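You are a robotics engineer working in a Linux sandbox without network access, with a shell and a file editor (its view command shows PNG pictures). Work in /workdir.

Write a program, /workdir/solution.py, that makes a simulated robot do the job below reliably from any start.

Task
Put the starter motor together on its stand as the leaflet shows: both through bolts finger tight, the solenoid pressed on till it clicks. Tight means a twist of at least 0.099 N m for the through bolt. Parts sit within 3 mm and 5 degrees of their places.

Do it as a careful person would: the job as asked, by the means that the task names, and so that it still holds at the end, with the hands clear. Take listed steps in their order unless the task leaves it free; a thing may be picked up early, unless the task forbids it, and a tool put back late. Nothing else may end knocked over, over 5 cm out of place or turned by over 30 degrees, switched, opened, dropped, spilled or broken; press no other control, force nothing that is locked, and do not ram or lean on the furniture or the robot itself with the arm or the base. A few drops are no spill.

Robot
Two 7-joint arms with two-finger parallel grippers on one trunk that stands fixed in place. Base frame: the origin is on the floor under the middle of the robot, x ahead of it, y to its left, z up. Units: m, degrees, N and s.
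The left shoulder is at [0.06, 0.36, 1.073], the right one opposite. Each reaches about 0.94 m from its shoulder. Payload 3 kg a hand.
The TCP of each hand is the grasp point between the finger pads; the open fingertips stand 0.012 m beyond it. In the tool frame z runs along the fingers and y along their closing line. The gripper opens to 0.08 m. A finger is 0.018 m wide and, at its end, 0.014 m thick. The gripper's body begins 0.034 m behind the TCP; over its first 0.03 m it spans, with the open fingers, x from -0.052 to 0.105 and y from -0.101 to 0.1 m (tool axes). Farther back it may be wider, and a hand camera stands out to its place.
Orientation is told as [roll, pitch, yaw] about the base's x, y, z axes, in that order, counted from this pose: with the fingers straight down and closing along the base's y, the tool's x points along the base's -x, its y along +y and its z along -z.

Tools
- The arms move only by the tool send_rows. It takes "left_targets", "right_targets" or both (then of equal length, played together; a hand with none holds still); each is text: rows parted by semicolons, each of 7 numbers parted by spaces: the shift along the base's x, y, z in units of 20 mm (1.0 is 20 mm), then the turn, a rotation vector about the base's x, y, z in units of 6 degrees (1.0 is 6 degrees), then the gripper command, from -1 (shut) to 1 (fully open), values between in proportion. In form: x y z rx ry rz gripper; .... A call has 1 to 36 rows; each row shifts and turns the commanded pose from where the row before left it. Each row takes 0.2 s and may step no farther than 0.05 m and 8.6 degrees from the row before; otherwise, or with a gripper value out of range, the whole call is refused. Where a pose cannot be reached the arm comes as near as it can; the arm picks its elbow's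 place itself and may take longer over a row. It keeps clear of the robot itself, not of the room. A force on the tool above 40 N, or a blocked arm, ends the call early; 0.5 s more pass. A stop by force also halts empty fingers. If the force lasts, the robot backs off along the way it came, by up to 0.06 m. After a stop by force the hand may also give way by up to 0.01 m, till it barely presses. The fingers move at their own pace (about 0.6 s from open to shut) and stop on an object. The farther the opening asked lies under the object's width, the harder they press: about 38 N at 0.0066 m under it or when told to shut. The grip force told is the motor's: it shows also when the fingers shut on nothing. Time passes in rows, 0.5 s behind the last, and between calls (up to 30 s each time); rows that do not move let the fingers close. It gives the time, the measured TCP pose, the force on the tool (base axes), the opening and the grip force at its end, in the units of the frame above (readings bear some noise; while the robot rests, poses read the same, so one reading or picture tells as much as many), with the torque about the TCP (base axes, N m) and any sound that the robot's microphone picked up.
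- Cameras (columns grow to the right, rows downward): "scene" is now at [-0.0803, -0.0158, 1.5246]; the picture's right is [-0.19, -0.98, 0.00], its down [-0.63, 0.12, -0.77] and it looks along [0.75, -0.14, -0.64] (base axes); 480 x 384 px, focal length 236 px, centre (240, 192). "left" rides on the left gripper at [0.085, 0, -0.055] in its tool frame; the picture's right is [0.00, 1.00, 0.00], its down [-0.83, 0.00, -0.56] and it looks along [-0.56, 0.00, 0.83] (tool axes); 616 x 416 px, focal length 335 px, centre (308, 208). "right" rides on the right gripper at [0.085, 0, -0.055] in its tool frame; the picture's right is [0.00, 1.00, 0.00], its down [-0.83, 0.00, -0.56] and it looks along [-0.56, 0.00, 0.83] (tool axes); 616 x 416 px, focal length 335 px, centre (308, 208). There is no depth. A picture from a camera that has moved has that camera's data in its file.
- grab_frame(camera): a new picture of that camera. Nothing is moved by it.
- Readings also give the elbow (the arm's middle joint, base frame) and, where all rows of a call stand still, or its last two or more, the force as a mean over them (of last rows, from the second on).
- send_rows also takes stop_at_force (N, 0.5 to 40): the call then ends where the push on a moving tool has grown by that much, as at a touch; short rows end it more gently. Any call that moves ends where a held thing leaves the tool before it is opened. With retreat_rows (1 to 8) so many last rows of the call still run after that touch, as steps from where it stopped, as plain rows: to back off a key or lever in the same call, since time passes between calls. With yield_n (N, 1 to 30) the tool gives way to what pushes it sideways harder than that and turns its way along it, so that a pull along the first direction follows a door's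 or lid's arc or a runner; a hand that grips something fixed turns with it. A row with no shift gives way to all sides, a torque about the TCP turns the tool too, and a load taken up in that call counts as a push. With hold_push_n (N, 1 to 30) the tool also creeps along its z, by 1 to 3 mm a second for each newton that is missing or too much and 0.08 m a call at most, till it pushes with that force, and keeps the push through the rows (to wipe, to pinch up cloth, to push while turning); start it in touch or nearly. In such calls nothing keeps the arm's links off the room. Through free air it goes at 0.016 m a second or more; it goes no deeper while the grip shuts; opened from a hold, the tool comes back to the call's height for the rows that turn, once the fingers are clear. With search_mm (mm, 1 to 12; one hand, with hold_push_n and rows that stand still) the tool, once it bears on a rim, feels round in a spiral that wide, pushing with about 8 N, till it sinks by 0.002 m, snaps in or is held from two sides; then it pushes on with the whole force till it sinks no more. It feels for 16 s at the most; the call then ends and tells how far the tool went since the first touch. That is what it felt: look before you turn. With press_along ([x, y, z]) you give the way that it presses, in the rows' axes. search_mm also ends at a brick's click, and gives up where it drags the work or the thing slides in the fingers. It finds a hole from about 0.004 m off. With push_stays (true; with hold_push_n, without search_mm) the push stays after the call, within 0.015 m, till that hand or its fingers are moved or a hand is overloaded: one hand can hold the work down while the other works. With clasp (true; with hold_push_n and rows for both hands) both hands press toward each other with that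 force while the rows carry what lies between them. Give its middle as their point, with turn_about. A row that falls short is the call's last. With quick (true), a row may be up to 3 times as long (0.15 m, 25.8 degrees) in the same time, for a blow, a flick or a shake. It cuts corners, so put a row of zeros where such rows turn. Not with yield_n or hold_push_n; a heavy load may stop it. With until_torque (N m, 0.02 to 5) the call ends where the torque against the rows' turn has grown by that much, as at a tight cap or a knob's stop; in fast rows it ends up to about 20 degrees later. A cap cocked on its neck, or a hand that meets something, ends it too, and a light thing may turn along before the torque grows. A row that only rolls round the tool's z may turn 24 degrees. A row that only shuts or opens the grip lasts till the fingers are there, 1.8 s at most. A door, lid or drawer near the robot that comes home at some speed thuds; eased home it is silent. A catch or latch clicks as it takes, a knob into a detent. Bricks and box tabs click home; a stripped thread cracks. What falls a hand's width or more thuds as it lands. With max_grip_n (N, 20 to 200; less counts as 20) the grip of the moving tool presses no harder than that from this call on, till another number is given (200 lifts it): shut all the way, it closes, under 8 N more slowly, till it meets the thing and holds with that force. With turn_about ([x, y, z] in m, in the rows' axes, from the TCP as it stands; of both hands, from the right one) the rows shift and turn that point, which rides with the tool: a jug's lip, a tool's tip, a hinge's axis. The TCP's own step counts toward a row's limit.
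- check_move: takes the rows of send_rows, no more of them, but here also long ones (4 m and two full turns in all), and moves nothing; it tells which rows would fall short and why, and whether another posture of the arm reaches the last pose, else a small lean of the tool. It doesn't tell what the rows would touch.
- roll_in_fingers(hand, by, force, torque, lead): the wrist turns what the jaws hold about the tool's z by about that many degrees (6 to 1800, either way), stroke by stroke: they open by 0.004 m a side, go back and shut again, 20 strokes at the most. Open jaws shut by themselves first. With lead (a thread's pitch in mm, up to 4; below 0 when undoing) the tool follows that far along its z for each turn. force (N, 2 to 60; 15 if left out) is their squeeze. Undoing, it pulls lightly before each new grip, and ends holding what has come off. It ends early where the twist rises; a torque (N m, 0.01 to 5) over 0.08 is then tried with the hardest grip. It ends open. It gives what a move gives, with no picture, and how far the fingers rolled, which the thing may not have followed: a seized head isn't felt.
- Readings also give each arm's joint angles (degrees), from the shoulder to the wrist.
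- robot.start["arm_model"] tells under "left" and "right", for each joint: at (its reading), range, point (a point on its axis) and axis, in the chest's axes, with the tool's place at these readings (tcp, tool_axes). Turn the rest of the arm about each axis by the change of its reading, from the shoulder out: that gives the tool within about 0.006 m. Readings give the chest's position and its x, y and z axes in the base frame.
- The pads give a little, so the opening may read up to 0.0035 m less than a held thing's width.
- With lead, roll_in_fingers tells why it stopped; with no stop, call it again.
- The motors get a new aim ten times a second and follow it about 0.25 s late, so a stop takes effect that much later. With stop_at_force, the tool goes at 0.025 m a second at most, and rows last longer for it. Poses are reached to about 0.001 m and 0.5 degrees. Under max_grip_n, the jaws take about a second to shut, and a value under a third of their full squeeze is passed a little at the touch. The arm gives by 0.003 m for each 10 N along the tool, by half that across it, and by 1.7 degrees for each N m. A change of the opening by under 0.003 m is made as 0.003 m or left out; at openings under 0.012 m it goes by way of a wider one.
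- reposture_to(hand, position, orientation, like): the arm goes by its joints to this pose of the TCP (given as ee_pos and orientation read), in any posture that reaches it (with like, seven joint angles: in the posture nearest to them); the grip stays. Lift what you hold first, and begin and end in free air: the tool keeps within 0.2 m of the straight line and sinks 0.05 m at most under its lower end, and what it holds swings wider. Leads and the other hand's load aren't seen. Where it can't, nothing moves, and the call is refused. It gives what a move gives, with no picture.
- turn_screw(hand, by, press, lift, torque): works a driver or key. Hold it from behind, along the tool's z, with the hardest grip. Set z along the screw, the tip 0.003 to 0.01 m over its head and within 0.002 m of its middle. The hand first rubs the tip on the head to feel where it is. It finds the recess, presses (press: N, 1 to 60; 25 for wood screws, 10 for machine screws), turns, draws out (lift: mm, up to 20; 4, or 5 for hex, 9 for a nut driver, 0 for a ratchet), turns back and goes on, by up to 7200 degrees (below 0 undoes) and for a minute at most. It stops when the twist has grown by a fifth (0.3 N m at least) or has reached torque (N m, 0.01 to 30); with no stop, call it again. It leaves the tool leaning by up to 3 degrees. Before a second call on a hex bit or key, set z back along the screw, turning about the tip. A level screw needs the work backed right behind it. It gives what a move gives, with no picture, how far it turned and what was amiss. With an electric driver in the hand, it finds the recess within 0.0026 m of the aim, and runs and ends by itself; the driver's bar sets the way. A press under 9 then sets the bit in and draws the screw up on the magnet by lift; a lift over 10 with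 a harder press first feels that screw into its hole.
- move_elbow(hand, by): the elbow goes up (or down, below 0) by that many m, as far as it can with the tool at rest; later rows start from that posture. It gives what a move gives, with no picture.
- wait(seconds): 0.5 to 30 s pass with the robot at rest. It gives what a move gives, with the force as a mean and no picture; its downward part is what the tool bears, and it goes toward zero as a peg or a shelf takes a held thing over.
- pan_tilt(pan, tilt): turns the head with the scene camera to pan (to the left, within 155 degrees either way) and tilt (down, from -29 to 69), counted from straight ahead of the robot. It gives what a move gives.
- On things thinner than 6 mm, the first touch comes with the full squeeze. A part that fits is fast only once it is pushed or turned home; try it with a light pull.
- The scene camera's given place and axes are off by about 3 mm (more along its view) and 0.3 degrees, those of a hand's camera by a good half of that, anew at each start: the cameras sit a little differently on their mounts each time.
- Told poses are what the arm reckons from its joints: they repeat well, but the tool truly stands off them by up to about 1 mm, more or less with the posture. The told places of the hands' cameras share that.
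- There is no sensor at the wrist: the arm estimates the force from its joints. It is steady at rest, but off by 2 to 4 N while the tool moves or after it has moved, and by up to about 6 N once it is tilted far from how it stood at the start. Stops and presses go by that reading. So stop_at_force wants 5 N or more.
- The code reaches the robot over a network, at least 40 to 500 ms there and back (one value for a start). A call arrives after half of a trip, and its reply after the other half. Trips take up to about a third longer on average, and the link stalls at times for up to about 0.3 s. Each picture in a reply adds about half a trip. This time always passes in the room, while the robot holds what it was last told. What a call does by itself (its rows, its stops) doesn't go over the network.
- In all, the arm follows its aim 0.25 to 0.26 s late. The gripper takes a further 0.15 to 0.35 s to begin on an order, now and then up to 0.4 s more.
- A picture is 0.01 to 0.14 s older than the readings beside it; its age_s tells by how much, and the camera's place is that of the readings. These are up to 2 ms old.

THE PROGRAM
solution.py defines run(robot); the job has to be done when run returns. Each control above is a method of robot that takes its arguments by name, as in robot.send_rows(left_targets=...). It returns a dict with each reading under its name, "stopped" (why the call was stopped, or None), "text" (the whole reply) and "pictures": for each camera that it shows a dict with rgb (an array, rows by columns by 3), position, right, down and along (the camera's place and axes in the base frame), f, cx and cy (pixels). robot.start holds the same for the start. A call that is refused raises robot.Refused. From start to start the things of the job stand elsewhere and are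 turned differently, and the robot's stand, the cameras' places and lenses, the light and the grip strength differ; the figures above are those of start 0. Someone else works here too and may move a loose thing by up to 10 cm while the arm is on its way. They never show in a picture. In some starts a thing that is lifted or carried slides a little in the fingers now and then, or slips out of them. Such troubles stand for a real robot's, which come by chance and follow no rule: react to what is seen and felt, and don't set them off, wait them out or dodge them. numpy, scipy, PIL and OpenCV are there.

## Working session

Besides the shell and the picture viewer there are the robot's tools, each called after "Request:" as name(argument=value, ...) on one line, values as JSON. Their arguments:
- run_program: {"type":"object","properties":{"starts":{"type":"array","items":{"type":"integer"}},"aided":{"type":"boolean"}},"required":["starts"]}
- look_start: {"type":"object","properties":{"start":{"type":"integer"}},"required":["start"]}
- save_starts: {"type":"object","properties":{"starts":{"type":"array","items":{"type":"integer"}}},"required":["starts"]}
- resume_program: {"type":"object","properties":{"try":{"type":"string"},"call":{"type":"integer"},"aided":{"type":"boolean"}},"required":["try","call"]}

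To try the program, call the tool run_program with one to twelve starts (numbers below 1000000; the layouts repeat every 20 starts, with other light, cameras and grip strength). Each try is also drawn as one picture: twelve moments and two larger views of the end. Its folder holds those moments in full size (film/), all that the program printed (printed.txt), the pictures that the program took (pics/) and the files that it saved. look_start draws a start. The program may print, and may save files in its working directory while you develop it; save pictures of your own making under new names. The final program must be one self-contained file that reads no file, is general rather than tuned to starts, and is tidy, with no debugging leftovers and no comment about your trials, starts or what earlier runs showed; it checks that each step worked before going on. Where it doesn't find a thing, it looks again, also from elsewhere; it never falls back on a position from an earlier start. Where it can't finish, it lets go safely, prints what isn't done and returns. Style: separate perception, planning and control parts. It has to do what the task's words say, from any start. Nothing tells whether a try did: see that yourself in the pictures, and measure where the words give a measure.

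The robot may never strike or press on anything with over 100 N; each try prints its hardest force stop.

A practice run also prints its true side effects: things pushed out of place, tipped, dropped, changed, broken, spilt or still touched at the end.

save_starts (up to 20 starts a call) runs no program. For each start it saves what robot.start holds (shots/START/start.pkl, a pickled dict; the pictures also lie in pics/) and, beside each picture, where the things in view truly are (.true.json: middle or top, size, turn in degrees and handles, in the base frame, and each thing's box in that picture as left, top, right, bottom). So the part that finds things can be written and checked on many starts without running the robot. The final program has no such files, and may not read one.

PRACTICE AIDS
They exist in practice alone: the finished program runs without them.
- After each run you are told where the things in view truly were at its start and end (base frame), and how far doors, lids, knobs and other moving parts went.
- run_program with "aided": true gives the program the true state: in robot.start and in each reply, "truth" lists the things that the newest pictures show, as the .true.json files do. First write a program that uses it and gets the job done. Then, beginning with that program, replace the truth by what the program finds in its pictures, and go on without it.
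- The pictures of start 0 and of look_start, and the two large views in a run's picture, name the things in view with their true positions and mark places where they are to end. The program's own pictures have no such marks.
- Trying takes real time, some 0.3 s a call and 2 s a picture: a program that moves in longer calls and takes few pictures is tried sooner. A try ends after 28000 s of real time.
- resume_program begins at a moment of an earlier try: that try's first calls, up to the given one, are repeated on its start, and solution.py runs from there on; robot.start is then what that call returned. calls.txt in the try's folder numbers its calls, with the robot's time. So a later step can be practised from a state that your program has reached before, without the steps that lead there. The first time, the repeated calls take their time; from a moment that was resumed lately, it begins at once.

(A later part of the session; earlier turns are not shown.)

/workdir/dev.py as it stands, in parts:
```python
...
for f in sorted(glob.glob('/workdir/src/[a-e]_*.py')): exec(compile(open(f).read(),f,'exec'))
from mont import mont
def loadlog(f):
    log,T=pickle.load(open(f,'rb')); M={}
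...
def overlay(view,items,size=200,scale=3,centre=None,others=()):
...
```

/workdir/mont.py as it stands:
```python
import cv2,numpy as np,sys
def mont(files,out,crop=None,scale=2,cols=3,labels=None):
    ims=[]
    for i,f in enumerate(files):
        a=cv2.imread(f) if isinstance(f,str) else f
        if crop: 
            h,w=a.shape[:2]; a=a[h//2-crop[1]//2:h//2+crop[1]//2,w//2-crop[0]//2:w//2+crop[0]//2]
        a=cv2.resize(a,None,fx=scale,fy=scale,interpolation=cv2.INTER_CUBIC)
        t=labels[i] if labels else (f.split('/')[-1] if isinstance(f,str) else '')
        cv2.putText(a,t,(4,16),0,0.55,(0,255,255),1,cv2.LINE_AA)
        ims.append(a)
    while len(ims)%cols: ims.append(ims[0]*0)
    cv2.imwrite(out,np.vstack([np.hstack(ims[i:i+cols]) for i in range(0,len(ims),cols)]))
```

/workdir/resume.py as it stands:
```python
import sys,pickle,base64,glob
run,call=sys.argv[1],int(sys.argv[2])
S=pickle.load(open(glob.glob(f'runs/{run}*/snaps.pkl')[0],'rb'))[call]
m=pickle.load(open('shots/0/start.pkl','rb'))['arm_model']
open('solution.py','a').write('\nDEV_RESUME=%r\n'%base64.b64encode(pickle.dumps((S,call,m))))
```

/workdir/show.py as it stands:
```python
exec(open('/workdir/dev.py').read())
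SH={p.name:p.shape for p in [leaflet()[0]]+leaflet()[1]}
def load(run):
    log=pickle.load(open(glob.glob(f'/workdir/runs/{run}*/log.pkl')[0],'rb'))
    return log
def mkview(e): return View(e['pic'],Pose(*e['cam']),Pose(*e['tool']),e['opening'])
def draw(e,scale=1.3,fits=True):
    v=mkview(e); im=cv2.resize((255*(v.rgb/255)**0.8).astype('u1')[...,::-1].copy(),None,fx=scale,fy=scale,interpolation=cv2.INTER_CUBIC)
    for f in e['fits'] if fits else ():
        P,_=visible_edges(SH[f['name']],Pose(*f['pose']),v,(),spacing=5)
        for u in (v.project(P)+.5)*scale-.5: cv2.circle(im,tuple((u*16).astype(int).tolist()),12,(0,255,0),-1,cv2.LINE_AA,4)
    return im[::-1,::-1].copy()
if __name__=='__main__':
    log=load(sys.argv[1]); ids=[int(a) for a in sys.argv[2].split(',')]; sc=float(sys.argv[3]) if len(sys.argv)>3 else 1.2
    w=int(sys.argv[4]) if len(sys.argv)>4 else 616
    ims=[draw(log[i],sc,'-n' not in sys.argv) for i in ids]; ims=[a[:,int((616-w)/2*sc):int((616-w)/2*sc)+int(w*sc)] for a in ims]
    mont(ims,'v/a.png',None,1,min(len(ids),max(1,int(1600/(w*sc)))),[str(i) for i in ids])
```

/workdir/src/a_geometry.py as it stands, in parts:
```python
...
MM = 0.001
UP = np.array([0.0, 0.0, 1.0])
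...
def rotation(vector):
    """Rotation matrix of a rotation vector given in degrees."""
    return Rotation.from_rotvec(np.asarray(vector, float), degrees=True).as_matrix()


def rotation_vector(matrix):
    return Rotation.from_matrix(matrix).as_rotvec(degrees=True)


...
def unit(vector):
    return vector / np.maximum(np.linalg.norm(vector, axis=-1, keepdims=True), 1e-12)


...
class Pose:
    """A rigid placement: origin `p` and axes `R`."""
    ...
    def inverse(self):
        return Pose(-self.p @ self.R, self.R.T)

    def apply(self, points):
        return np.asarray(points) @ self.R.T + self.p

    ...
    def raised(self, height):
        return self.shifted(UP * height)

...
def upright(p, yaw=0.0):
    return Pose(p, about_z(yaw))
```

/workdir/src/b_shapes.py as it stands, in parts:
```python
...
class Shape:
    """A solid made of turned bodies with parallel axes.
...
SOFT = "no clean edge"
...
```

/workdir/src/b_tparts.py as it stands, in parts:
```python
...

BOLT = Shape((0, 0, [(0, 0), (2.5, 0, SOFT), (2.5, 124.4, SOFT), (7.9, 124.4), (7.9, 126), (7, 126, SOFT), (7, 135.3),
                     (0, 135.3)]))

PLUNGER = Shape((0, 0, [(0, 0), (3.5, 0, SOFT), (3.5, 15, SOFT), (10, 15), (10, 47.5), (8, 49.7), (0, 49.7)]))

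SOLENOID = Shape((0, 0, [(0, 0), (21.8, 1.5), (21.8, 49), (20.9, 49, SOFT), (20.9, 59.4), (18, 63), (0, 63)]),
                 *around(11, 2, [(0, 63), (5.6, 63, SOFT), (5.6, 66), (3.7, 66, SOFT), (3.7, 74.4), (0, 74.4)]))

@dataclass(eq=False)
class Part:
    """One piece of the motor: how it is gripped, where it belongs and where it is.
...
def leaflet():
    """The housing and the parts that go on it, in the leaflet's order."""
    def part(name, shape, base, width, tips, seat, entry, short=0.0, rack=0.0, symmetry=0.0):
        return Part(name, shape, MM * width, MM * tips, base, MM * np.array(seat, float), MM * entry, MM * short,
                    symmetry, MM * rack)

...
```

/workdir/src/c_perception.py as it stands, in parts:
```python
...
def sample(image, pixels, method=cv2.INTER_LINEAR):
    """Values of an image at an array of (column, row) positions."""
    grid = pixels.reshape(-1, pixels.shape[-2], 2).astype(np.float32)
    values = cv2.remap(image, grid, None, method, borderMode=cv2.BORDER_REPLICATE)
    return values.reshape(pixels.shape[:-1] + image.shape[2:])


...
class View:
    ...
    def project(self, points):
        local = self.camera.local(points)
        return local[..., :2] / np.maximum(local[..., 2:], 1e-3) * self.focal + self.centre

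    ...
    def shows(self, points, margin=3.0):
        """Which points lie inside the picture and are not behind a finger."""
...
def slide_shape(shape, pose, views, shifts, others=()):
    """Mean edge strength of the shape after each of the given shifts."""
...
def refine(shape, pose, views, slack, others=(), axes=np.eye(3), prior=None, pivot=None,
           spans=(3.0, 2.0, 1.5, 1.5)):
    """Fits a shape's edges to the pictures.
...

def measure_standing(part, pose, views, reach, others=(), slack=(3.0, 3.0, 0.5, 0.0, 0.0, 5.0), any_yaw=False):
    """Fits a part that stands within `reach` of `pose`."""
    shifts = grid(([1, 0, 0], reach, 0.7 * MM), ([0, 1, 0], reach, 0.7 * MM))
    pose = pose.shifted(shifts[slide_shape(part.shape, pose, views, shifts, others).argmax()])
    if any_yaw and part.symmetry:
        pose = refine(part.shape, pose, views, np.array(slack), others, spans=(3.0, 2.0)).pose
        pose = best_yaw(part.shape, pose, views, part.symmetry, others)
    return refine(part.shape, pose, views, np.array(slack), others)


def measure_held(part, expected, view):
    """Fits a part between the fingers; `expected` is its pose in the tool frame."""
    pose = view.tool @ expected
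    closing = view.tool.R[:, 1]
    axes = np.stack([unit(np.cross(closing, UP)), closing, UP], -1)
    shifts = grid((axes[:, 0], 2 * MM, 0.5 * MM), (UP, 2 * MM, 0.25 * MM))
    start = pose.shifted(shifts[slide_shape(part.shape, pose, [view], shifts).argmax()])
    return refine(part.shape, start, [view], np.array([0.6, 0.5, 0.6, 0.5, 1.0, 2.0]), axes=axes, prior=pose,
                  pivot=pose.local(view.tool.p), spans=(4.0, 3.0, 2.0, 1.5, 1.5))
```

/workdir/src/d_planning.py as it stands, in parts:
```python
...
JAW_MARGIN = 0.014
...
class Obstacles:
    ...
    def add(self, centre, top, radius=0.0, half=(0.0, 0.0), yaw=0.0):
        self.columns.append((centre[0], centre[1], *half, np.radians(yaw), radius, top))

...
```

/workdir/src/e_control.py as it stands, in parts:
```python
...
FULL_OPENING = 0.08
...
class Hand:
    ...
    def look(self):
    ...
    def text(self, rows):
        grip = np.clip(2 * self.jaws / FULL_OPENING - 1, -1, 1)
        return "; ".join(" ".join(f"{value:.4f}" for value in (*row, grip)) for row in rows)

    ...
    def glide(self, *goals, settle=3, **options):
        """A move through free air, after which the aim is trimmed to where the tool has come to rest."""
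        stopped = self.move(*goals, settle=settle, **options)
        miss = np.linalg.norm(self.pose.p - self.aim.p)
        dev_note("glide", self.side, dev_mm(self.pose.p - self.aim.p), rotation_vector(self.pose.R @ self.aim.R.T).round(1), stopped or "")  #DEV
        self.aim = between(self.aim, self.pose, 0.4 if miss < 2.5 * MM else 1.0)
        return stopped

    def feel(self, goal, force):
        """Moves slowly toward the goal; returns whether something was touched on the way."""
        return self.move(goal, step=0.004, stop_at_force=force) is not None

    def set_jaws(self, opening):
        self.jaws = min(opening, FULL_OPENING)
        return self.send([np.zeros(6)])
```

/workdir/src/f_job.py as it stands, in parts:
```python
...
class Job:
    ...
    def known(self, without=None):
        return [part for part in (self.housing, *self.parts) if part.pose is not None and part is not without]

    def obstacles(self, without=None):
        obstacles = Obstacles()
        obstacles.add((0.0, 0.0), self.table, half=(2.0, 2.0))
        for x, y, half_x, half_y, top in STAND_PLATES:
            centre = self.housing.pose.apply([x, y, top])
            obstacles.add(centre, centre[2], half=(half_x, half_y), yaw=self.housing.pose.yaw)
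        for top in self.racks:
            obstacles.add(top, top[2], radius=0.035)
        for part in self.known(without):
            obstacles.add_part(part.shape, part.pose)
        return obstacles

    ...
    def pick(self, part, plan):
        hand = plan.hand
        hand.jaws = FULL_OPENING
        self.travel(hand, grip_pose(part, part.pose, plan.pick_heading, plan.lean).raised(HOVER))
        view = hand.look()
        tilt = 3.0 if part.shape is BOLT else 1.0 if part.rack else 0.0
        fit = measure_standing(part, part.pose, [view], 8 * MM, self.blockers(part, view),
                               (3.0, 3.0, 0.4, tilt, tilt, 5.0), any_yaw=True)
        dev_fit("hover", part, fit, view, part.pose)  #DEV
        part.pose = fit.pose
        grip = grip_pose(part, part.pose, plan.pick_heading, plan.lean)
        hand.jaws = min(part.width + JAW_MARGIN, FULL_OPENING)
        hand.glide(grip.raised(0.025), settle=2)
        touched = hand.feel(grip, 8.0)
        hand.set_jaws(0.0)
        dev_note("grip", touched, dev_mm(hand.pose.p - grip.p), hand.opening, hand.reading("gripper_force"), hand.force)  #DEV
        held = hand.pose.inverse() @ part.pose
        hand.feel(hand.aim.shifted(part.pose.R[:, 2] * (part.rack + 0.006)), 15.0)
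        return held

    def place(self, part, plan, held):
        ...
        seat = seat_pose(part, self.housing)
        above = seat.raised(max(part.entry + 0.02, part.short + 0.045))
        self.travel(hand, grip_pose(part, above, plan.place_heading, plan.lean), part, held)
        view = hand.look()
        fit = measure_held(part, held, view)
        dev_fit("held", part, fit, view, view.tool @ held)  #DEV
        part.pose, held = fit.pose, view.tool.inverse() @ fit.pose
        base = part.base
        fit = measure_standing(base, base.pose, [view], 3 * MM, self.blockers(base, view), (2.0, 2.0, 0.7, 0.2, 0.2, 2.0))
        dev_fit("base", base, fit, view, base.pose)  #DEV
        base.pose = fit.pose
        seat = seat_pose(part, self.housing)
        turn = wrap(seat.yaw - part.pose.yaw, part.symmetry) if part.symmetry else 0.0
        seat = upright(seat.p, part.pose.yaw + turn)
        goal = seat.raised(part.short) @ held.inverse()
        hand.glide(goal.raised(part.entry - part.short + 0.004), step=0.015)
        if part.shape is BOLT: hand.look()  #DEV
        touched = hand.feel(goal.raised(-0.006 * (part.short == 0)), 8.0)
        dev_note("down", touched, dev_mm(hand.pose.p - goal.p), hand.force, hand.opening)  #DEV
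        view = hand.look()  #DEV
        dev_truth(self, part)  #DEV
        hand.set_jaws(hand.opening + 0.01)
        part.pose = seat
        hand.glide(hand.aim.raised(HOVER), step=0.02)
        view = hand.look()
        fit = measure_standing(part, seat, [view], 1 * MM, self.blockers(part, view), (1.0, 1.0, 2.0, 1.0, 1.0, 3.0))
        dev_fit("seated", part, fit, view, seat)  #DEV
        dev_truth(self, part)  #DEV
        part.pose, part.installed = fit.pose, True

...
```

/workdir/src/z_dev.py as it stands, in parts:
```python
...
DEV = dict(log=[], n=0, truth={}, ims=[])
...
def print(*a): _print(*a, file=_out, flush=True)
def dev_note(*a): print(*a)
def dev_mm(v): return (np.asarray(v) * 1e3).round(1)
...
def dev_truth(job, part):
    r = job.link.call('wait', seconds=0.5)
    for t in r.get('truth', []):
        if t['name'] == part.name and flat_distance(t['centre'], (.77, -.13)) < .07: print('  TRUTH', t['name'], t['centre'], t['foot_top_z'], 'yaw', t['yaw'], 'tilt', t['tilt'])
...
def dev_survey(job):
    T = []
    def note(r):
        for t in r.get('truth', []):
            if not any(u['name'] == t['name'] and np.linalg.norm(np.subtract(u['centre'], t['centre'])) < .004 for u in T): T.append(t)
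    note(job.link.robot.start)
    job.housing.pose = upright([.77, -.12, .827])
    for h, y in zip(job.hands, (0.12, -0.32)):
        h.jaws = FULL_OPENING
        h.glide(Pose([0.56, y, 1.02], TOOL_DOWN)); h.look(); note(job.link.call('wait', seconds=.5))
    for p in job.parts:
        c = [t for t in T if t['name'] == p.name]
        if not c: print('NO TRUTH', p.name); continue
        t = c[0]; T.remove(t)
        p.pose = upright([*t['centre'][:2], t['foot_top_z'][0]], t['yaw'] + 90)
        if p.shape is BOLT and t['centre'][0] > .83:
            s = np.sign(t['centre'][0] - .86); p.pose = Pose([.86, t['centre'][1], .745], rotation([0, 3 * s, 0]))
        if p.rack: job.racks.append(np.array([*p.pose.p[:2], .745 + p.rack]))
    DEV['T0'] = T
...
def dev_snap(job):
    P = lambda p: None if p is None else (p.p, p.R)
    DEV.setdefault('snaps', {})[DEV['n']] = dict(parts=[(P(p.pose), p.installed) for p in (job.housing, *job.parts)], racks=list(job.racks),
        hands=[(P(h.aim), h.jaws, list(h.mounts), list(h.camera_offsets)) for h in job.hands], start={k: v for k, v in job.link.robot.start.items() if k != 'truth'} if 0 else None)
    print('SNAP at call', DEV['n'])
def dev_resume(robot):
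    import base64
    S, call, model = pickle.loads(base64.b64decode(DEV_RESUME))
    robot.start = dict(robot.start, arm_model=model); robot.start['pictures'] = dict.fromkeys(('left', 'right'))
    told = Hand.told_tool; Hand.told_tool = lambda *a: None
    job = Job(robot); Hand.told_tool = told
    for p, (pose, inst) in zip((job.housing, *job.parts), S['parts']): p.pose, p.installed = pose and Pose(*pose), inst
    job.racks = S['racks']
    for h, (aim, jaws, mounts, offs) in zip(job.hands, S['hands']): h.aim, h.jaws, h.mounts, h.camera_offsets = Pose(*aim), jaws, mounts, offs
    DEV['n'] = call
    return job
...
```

View /workdir/v/a.png

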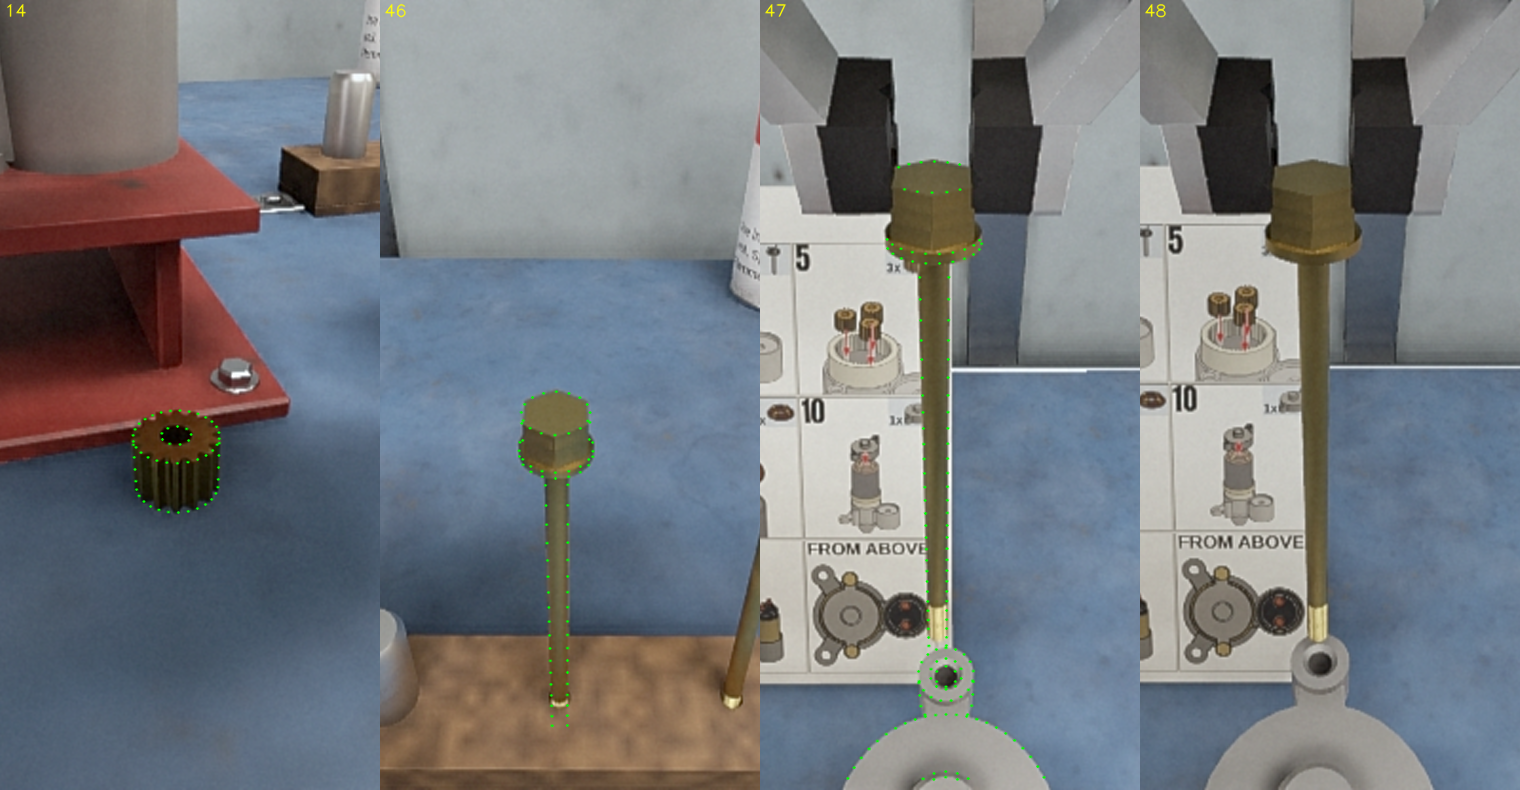

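```bash
cd /workdir; awk '/SNAP at call 214/{f=1} f' /tmp/o.txt | grep -v ^glide | head -14 | cut -c1-200; cat > t1.py <<'E'
exec(open('show.py').read().split("if __name__")[0])
log=load('013')
ims=[];lab=[]
for i in (47,48,53,54):
    e=log[i]; v=mkview(e)
    f=log[i if e['fits'] else i-1]['fits'][0]; P=Pose(*e['tool'])@Pose(*log[i if e['fits'] else i-1]['tool']).inverse()@Pose(*f['pose'])
    ims.append(overlay(v,[],50,7,v.project(P.apply([0,0,.01])))); lab.append(str(i))
for i in (47,53,46,52):
    e=log[i]; v=mkview(e); P=Pose(*e['fits'][0]['pose'])
    ims.append(overlay(v,[(BOLT,P)],70,5,v.project(P.apply([0,0,.128])))); lab.append(str(i))
mont(ims,'v/a.png',None,1,4,lab)
E
python3 t1.py
```

```text
SNAP at call 214
===== through bolt
plan right 12.0 -7.5 0 38
  fit 52 hover through bolt moved [-0.5  0.3  0. ] [ 0.3  0.6 -0. ] sup 0.63/145 at [ 858.8 -414.4  745. ] yaw -0.0
grip False [-0.1  0.2  0.2] 0.012 41.7 [-2.7 -0.5  0.3]
  fit 53 held through bolt moved [-0.9  0.  -0.1] [-0.2  0.6  0. ] sup 0.77/154 at [ 730.  -118.3  968. ] yaw 7.4
  fit 53 base end cover moved [ 3.1 -2.9  0. ] [ 0.  -0.   0.1] sup 0.24/290 at [ 775.4 -121.6  924.1] yaw 0.3
down True [ 0.3  0.8 34.7] [-2.2  1.2  0.4] 0.012
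  TRUTH through bolt [0.829, -0.129, 0.918] [0.854, 0.982] yaw -111.0 tilt 28
  TRUTH through bolt [0.735, -0.121, 0.925] [0.857, 0.992] yaw -91.0 tilt 1
  fit 56 seated through bolt moved [-1.5  1.5 -0.5] [-0.1 -0.1  0. ] sup 0.33/99 at [ 733.1 -120.1  822.1] yaw 7.4
  TRUTH through bolt [0.829, -0.129, 0.918] [0.854, 0.982] yaw -111.0 tilt 28
  TRUTH through bolt [0.736, -0.127, 0.885] [0.816, 0.953] yaw -84.0 tilt 9
SNAP at call 231
```

View /workdir/v/a.png

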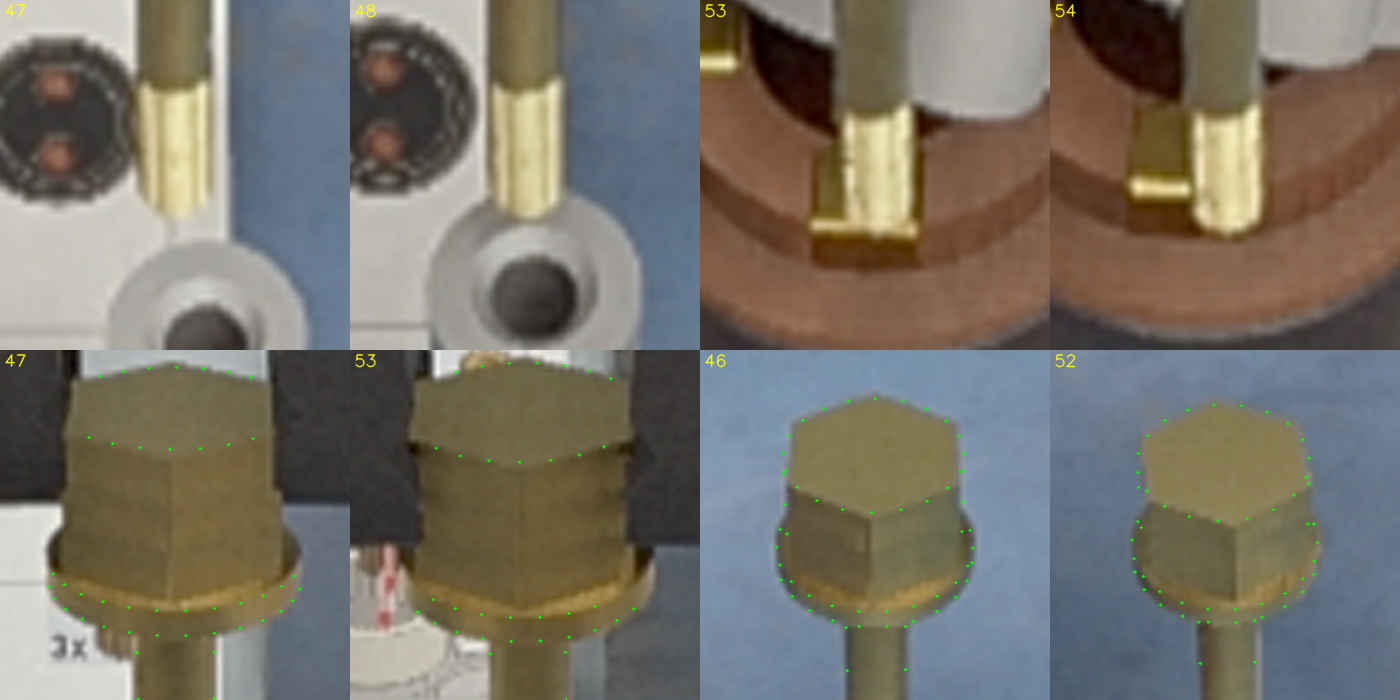

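```bash
cd /workdir; cat > t1.py <<'E'
exec(open('show.py').read().split("if __name__")[0])
log=load('013')
for i,j in ((48,47),(54,53),(47,47)):
    e=log[i]; v=mkview(e)
    P=Pose(*e['tool'])@Pose(*log[j]['tool']).inverse()@Pose(*log[j]['fits'][0]['pose'])
    ax=v.tool.R[:,1]; head=P.apply([0,0,.13])
    toward=unit(np.cross(ax,UP)); toward*=np.sign(toward@(v.camera.p-head))
    # profile along the shaft's near side
    zs=np.arange(-.015,.04,.00025)
    pts=P.apply(np.stack([0*zs,0*zs,zs],-1))+toward*.0025
    t=sum(sample(v.rgb,v.project(pts+ax*d)[None])[0] for d in(-.0007,0,.0007))/3
    g=np.gradient(t[:,:2].sum(1)); zb=zs[g.argmin()]
    y=t[:,0]-t[:,2]; 
    print(i,'boundary at',zb, 'profile', ' '.join('%d:%d/%d'%(z*1e3,a,b) for z,a,b in zip(zs[::4],t[::4,0],t[::4,2]) if -.004<z<.03))
    print('tilt',rotation_vector(P.R))
E
python3 t1.py
cat > t3.py <<'E'
exec(open('dev.py').read()); exec(open('rimfit.py').read())
for f in('runs/011_start1/log.pkl','runs/010_start8/log.pkl'):
    log,T=loadlog(f); vs=[e['view'] for e in log if e['name']=='through bolt']
    P=Pose([.8605,-.36,.745],rotation([0,-3,0]))
    ft=refine(BOLT,P,vs,np.array([3,3,3,3,3,1]),spans=(5,3,2,1.5,1.5)); P=ft.pose; print(P.p,rotation_vector(P.R),ft.support)
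    for v in vs:
        ax=v.tool.R[:,1]; head=P.apply([0,0,.13]); toward=unit(np.cross(ax,UP)); toward*=np.sign(toward@(v.camera.p-head))
        zs=np.arange(.005,.04,.00025); pts=P.apply(np.stack([0*zs,0*zs,zs],-1))+toward*.0025
        t=sample(v.rgb,v.project(pts)[None])[0]; g=np.gradient(t[:,:2].sum(1)); print(zs[g.argmin()],zs[g.argmax()],g.min(),v.shows(pts).all())
E
python3 t3.py
```

```text
48 boundary at 0.024250000000000035 profile -3:36/29 -2:40/34 -1:46/39 0:49/42 0:53/46 1:53/45 2:70/61 3:129/120 4:169/160 5:168/159 6:167/155 7:142/124 8:121/86 9:165/109 10:177/108 11:183/109 12:187/112 13:188/114 14:187/114 15:180/107 16:178/103 17:184/109 18:190/116 19:190/116 20:190/116 21:191/118 22:191/118 23:193/123 24:160/97 25:97/42 26:90/42 27:94/46 28:94/47 29:94/45
tilt [ 0.26770147 -0.07938672 -0.41881911]
54 boundary at 0.021750000000000033 profile -3:108/50 -2:106/49 -1:106/49 0:103/48 0:102/48 1:103/49 2:101/48 3:100/46 4:87/32 5:97/35 6:152/80 7:203/122 8:207/123 9:206/123 10:195/112 11:197/115 12:199/116 13:203/119 14:204/119 15:204/119 16:206/122 17:207/125 18:205/123 19:204/122 20:207/126 21:208/131 22:145/78 23:82/30 24:76/35 25:78/42 26:78/42 27:77/43 28:77/42 29:77/42
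tilt [-0.04359084 -0.15336835  7.41968755]
47 boundary at 0.024250000000000035 profile -3:171/160 -2:171/160 -1:167/157 0:155/145 0:139/130 1:137/129 2:138/129 3:137/128 4:147/136 5:174/161 6:179/165 7:179/160 8:184/152 9:192/139 10:196/125 11:201/122 12:202/121 13:205/125 14:206/127 15:201/121 16:194/114 17:200/120 18:208/129 19:210/131 20:209/132 21:209/132 22:206/128 23:207/130 24:174/104 25:97/40 26:88/39 27:92/45 28:92/47 29:94/48
tilt [ 0.71089381  0.65565214 -0.41334415]
[ 0.86153777 -0.35969656  0.74547826] [ 4.38850482e-02 -3.06658340e+00 -8.80021003e-04] 0.6878268718719482
0.01700000000000001 0.01500000000000001 -20.796875 True
0.018000000000000013 0.01475000000000001 -25.1875 True
0.018500000000000013 0.01525000000000001 -31.152344 True
[ 0.85981734 -0.35892931  0.74477047] [ 0.2180367  -2.60952663 -0.00444691] 0.6556284427642822
0.018750000000000013 0.01600000000000001 -16.123047 True
0.018500000000000013 0.01550000000000001 -37.34375 True
0.019000000000000013 0.01550000000000001 -28.561523 True
```

```bash
cd /workdir; python3 - <<'E'
s=open('src/b_tparts.py').read()
a=s.index('BOLT = Shape'); b=s.index('PLUNGER = ')
s=s[:a]+'''BOLT = Shape((0, 0, [(0, 0), (1.5, 0, SOFT), (2.5, 1.2), (2.5, 18), (2.5, 124.4, SOFT), (7.9, 124.4), (7.9, 126),
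                     (7, 126, SOFT), (7, 135.3), (0, 135.3)]))
BOLT_HEAD, BOLT_THREAD = 130 * MM, 18 * MM

'''+s[b:]
s=s.replace('''@dataclass(eq=False)''','''def rack_under(part):
    """The piece of wooden rack that the part stands in."""
    depth = part.rack / MM
    block = Shape((0, 0, [(0, -5), (32, -5), (32, depth), (0, depth)]))
    return Part("rack", block, pose=upright(part.pose.p), installed=True)


@dataclass(eq=False)''')
open('src/b_tparts.py','w').write(s)
s=open('src/c_perception.py').read()
s=s.replace('''def measure_standing(''','''def sight_thread(pose, view):
    """Tips a bolt toward or away from the camera till its bright thread begins where the picture shows it."""
    head = pose.apply(UP * BOLT_HEAD)
    side = unit(np.cross(pose.R[:, 2], head - view.camera.p))
    angles = np.arange(-14.0, 14.0, 0.1)
    heights = BOLT_THREAD + MM * np.array([-2.2, -1.2, 1.2, 2.2, 6.0, 12.0, 20.0, 30.0])
    facing = pose.apply(UP * heights[:, None]) + 2.5 * MM * np.cross(pose.R[:, 2], side) - head
    points = head + np.stack([facing @ rotation(side * angle).T for angle in angles])
    tones = sum(sample(view.tone, view.project(points + side * offset * MM)) for offset in (-1, 0, 1))[..., :2].mean(-1) / 3
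    step = tones[:, :2].mean(1) - tones[:, 2:4].mean(1) - np.abs(np.diff(tones[:, 2:])).sum(1)
    best = np.argmax(step - 0.003 * angles ** 2)
    if step[best] < 0.5:
        return None
    turn = rotation(side * angles[best])
    return Pose(head + turn @ (pose.p - head), turn @ pose.R)


def measure_bolt(pose, view, others=()):
    """Fits a bolt whose head lies about where `pose` puts it."""
    head = UP * BOLT_HEAD
    sight = unit((pose.apply(head) - view.camera.p) * [1, 1, 0])
    axes = np.stack([sight, np.cross(UP, sight), UP], -1)
    swings = [Pose(pose.apply(head), rotation(sight * angle) @ pose.R) @ Pose(-head) for angle in np.arange(-6, 6.1, 0.25)]
    pose = max(swings, key=lambda option: slide_shape(BOLT, option, [view], np.zeros((1, 3)), others)[0])
    fit = refine(BOLT, pose, [view], np.array([1.0, 1.0, 0.6, 2.0, 0.01, 0.0]), others, axes, pivot=head)
    pose = sight_thread(fit.pose, view)
    dev_note("thread", None if pose is None else rotation_vector(pose.R @ fit.pose.R.T).round(1))  #DEV
    if pose is None:
        return fit
    return refine(BOLT, pose, [view], np.array([0.3, 0.3, 0.3, 0.3, 0.1, 0.0]), others, axes, pivot=head, spans=(1.5, 1.5))


def measure_standing(''')
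s=s.replace('''    if any_yaw and part.symmetry:''','''    if part.shape is BOLT:
        return measure_bolt(pose, views[-1], others)
    if any_yaw and part.symmetry:''')
s=s.replace('''    return refine(part.shape, start, [view], np.array([0.6''','''    if part.shape is BOLT:
        return measure_bolt(start, view)
    return refine(part.shape, start, [view], np.array([0.6''')
open('src/c_perception.py','w').write(s)
s=open('src/f_job.py').read()
s=s.replace('''        for top in self.racks:
            obstacles.add(top, top[2], radius=0.035)
''','')
s=s.replace("(self.housing, *self.parts) if","(self.housing, *self.parts, *self.racks) if")
s=s.replace('''        hand.jaws = min(part.width + JAW_MARGIN, FULL_OPENING)
        hand.glide(grip.raised(0.025), settle=2)
''','''        hand.set_jaws(part.width + JAW_MARGIN)
        hand.feel(grip.raised(0.03), 8.0)
''')
s=s.replace("[view], 3 * MM, self.b","[view], 4 * MM, self.b")
s=s.replace('''        hand.set_jaws(hand.opening + 0.01)
''','''        if part.shape is SOLENOID:
            dev_snap(self)  #DEV
            for f in (15, 30):
                r = self.link.call("send_rows", **{f"{hand.side}_targets": hand.text([np.zeros(6)] * 12)}, hold_push_n=f, press_along=[0, 0, -1])
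                dev_note("press", f, r["stopped"], dev_mm(hand.pose.p - goal.p), hand.force, hand.opening)  #DEV
                hand.look()  #DEV
                dev_truth(self, part)  #DEV
            hand.aim = hand.pose
        hand.set_jaws(hand.opening + 0.01)
''')
open('src/f_job.py','w').write(s)
s=open('src/z_dev.py').read()
s=s.replace("if p.rack: job.racks.append(np.array([*p.pose.p[:2], .745 + p.rack]))","if p.rack: job.racks.append(rack_under(p))")
s=s.replace("racks=list(job.racks)","racks=[r.pose.p + UP * r.shape.height for r in job.racks]")
s=s.replace("job.racks = S['racks']","job.racks = [rack_under(Part('', None, rack=round(t[2] - .745, 3), pose=upright([t[0], t[1], .745]))) for t in S['racks']]")
open('src/z_dev.py','w').write(s)
s=open('dev.py').read()
s=s.replace("from mont import mont","from mont import mont\ndef dev_note(*a): print(*a)")
open('dev.py','w').write(s)
E
cat > t1.py <<'E'
exec(open('show.py').read().split("if __name__")[0])
log=load('013'); B=leaflet()[1][-3]
for i in (46,47,52,53):
    e=log[i]; v=mkview(e); f=e['fits'][0]; P=Pose(*f['before']); B.pose=P
    r=rack_under(B)
    ft=measure_standing(B,P,[v],.004,[(r.shape,r.pose)]) if f['tag']=='hover' else measure_held(B,v.tool.inverse()@P,v)
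    print(i,ft.pose.p.round(4),ft.pose.apply([0,0,.13]).round(4),rotation_vector(ft.pose.R).round(2),ft.support)
E
python3 t1.py; ./build.sh; python3 resume.py 013 191
```

```text
thread [ 0.  -0.1 -0. ]
46 [ 0.8621 -0.3593  0.7451] [ 0.8551 -0.3597  0.875 ] [ 0.18 -3.08 -0.  ] 0.7556281685829163
thread [ 0.  -1.8 -0. ]
47 [ 0.8149 -0.1163  0.967 ] [ 0.8107 -0.1181  1.097 ] [ 0.82 -1.85 -0.28] 0.7331390380859375
thread [-0.  -0.5 -0. ]
52 [ 0.8612 -0.4143  0.745 ] [ 0.8668 -0.4151  0.8748] [0.32 2.47 0.01] 0.6472415328025818
thread [ 0.  -0.3  0. ]
53 [ 0.7332 -0.118   0.9674] [ 0.7327 -0.1177  1.0974] [-0.16 -0.22  7.37] 0.6907451152801514
```

Request:
resume_program(try="013_start1", call=191, aided=true)

```text
start 1: the program ran to its end; ended at 631 s after 94 calls; force stops 1, the hardest at 65 N; side effects: none; picture: runs/014_start1/film.png
truly, at the start (base frame, m): pinion drive middle [0.601, 0.001, 0.763], turned -85.0 degrees; ring gear middle [0.617, 0.12, 0.752], turned -104.0 degrees; planet carrier middle [0.86, 0.06, 0.79], turned -90.0 degrees; planet gear middle [0.684, -0.182, 0.746], turned -69.0 degrees; planet gear middle [0.713, 0.003, 0.746], turned -109.0 degrees; planet gear middle [0.625, -0.086, 0.746], turned -107.0 degrees; gear cover middle [0.74, 0.162, 0.749], turned -97.0 degrees; armature middle [0.86, 0.14, 0.798], turned -90.0 degrees; field yoke middle [0.707, -0.296, 0.774], turned -115.0 degrees; brush holder middle [0.778, 0.04, 0.748], turned -95.0 degrees; end cover middle [0.715, -0.404, 0.755], turned -107.0 degrees; solenoid plunger middle [0.86, -0.305, 0.77], turned -90.0 degrees; through bolt middle [0.857, -0.36, 0.812], turned -90.0 degrees; through bolt middle [0.863, -0.415, 0.812],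 turned -90.0 degrees; solenoid middle [0.579, -0.297, 0.777], turned -77.0 degrees; starter nose housing middle [0.77, -0.142, 0.79], turned -90.0 degrees
truly, at the end (base frame, m): pinion drive middle [0.771, -0.119, 0.801], turned -70.0 degrees; ring gear middle [0.771, -0.119, 0.838], turned -127.0 degrees; planet carrier middle [0.771, -0.119, 0.804], turned -87.0 degrees; planet gear middle [0.785, -0.118, 0.842], turned -36.0 degrees; planet gear middle [0.764, -0.108, 0.842], turned -86.0 degrees; planet gear middle [0.765, -0.132, 0.842], turned -84.0 degrees; gear cover middle [0.771, -0.119, 0.856], turned -111.0 degrees; armature middle [0.771, -0.119, 0.889], turned -114.0 degrees; field yoke middle [0.771, -0.119, 0.887], turned -100.0 degrees; brush holder middle [0.772, -0.119, 0.925], turned -94.0 degrees; end cover middle [0.771, -0.118, 0.939], turned -93.0 degrees; solenoid plunger middle [0.77, -0.178, 0.835], turned 10.0 degrees; through bolt middle [0.811, -0.12, 0.896], turned -2.0 degrees; solenoid middle [0.771, -0.178, 0.864], turned 91.0 degrees; starter nose housing middle [0.77, -0.142, 0.79], turned -90.0 degrees; leaflet middle [1.008, 0.089, 0.873], turned -90.0 degrees
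```

```bash
cd /workdir; grep -v '^glide' runs/014_start1/out.txt | cut -c1-330
```

```text
SNAP at call 191
===== through bolt
plan right 17.0 0.0 0 45
thread [ 0.  -0.1 -0. ]
  fit 0 hover through bolt moved [2.  0.5 0.1] [ 0.2 -0.1 -0. ] sup 0.68/152 at [ 862.  -359.2  745.1] yaw -0.0
grip False [ 0.4 -0.1  0.2] 0.012 42.1 [-2.1  0.7  1.5]
thread [ 0.  -0.4 -0. ]
  fit 1 held through bolt moved [-1.4  0.2 -0. ] [ 0.3 -0.4 -0. ] sup 0.80/194 at [ 812.1 -116.6  967. ] yaw -0.1
  fit 1 base end cover moved [-0.  -0.  -0.1] [-0.   0.  -0.1] sup 0.80/148 at [ 772.  -118.5  924. ] yaw 0.1
down False [ 0.6  0.6 -1.3] [-1.2  1.4  7.5] 0.012
  TRUTH through bolt [0.814, -0.119, 0.889] [0.821, 0.957] yaw -89.0 tilt 2
thread [ 0.5 -9.8  0.3]
  fit 4 seated through bolt moved [ 9.7 -0.9  0.7] [-1.2 -9.8  0.1] sup 0.43/65 at [ 834.4 -120.5  824.4] yaw 0.1
  TRUTH through bolt [0.811, -0.119, 0.89] [0.822, 0.958] yaw -90.0 tilt 0
SNAP at call 209
regrip False [ 0.1 -0.4 -0.1] [6.6, 48.0, 18.8, 66.9, -21.1, 59.2, 11.0]
   TEXT ['fingers rolled: 1000.0', 'strokes: 7']
rolled None 417.9 [-2.8  1.   5. ] -82.67438760933597 0.0233 [-3.7  2.5 -0.3]
  TRUTH through bolt [0.811, -0.118, 0.89] [0.822, 0.958] yaw 7.0 tilt 1
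   TEXT ['fingers rolled: 900.0', 'strokes: 6']
rolled None 479.9 [-3.6 -0.4  7.1] -82.92033996005013 0.0209 [-2.2  0.7  0. ]
  TRUTH through bolt [0.81, -0.119, 0.89] [0.822, 0.958] yaw -173.0 tilt 1
   TEXT ['fingers rolled: 184.0', 'strokes: 3']
rolled the grip shut on nothing 516.7 [-3.9 -1.6  8.5] 79.44858916377108 0.0 [-3.6  0.5  1. ]
  TRUTH through bolt [0.813, -0.121, 0.89] [0.822, 0.957] yaw -1.0 tilt 2
SNAP at call 221
===== through bolt
plan right 12.0 -7.5 0 38
thread [-0.1 -0.6 -0. ]
  fit 8 hover through bolt moved [ 0.8  0.5 -0. ] [ 0.4 -0.6  0. ] sup 0.65/144 at [ 861.6 -414.1  745. ] yaw 0.0
grip False [ 0.2  0.1 -0.2] 0.012 42.5 [-1.2  0.1  0.8]
   TEXT ['heard: thud', 'stopped in row 5 (right hand): the held thing left the tool; the commanded pose is now the measured one']
thread None
  fit 9 held through bolt moved [-1.5 -0.8 -0.3] [-0.9  0.1 -0. ] sup 0.10/154 at [ 814.6 -312.3  835.4] yaw 2.4
  fit 9 base end cover moved [-4.2 -4.2  0. ] [0. 0. 0.] sup 0.00/0 at [ 767.8 -122.7  924. ] yaw 0.1
down False [ 0.6 -0.8 -4.2] [-4.5  1.7  2.8] 0.0
  TRUTH through bolt [0.811, -0.12, 0.896] [0.828, 0.963] yaw -2.0 tilt 0
thread [ -1.9 -12.8  -1.1]
  fit 12 seated through bolt moved [13.7  2.1  1.8] [  3.1 -13.2  -0.6] sup 0.19/71 at [ 756.  -116.9  826.2] yaw 1.9
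  TRUTH through bolt [0.811, -0.12, 0.896] [0.828, 0.963] yaw -2.0 tilt 0
SNAP at call 239
regrip False [-0.1 -0.7  0.3] [14.6, 27.5, 5.6, 100.9, -6.8, 38.3, 4.8]
   TEXT ['fingers rolled: 0.0', 'strokes: 0']
rolled the jaws are shut, and hold nothing 560.0 [-0.1 -0.7  0.1] 19.20014755442986 0.0 [-1.9  1.1  0.5]
SNAP at call 245
===== solenoid plunger
plan right 17.0 -7.5 90 63
  fit 14 hover solenoid plunger moved [1.9 0.1 0.2] [ 0.  -0.3 -0. ] sup 0.67/154 at [ 862.1 -304.9  745.2] yaw -0.0
grip False [ 0.7  0.3 -0.2] 0.0191 42.0 [-2.6  1.9  0.3]
  fit 15 held solenoid plunger moved [-0.5 -0.3  0.5] [-0.3  0.2 -0.1] sup 0.64/170 at [ 771.3 -177.9  857.6] yaw 97.6
  fit 15 base nose housing moved [0.1 0.2 0.5] [0.  0.  0.1] sup 0.79/807 at [ 771.1 -119.7  828.2] yaw 0.1
down True [ 1.2  0.3 28.5] [-1.9 -0.6 -0.6] 0.0191
  TRUTH solenoid plunger [0.771, -0.179, 0.865] [0.84, 0.89] yaw 8.0 tilt 0
  fit 17 seated solenoid plunger moved [-0.2 -0.5 -1.3] [-0.5  0.  -0. ] sup 0.67/114 at [ 771.  -178.3  810.8] yaw 97.6
  TRUTH solenoid plunger [0.771, -0.178, 0.835] [0.81, 0.86] yaw 11.0 tilt 0
SNAP at call 262
===== solenoid
plan right 17.0 -75.0 92 84
  fit 18 hover solenoid moved [ 0.4  0.4 -0.4] [-0.  -0.  -2.1] sup 0.71/487 at [ 579.4 -296.6  739.6] yaw 10.9
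grip False [-0.9 -0.  -0.7] 0.0433 42.4 [-1.2  2.   1. ]
  fit 19 held solenoid moved [ 0.8  0.4 -0. ] [0.1 0.  0.8] sup 0.63/517 at [ 769.4 -176.2  883.8] yaw 178.5
  fit 19 base nose housing moved [-0.1  0.2 -0.2] [-0.  0.  0.] sup 0.79/519 at [ 770.9 -119.5  828. ] yaw 0.1
down True [-0.1  0.7  5.5] [-1.6  0.2 -3.2] 0.0435
  TRUTH solenoid [0.771, -0.177, 0.87] [0.833, 0.907] yaw 91.0 tilt 0
SNAP at call 275
press 15 None [0.6 0.7 5.3] [-3.6  1.  10.7] 0.0435
  TRUTH solenoid [0.772, -0.177, 0.869] [0.832, 0.907] yaw 91.0 tilt 1
press 30 None [0.9 1.  4.9] [-6.4 -0.1 25.4] 0.0433
  TRUTH solenoid [0.772, -0.176, 0.869] [0.832, 0.906] yaw 91.0 tilt 0
  fit 23 seated solenoid moved [-0.  -0.6  0.9] [ 0.2 -0.2 -1.6] sup 0.68/483 at [ 771.1 -177.9  827.7] yaw 178.5
  TRUTH solenoid [0.771, -0.178, 0.864] [0.827, 0.901] yaw 91.0 tilt 0
SNAP at call 285

 END ..........
```

```bash
cd /workdir; python3 show.py 014 3,4,5,7,11,13 1.2 420 -n; sed -n 1,400p runs/014_start1/calls.txt | sed -n 205,228p | tr '\n' ';'
```

```text
205 345.7 s wait;206 347.3 s send_rows;207 349.1 s send_rows;208 349.2 s grab_frame;209 350.5 s wait;210 352.3 s send_rows;211 354.4 s send_rows;212 417.9 s roll_in_fingers;213 418.1 s grab_frame;214 419.2 s wait;215 479.9 s roll_in_fingers;216 480.0 s grab_frame;217 481.2 s wait;218 516.7 s roll_in_fingers;219 516.8 s grab_frame;220 518.0 s wait;221 519.6 s send_rows;222 524.1 s send_rows;223 524.2 s grab_frame;224 526.0 s send_rows;225 527.6 s send_rows;226 529.8 s send_rows;227 530.9 s send_rows;228 532.7 s send_rows;
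```

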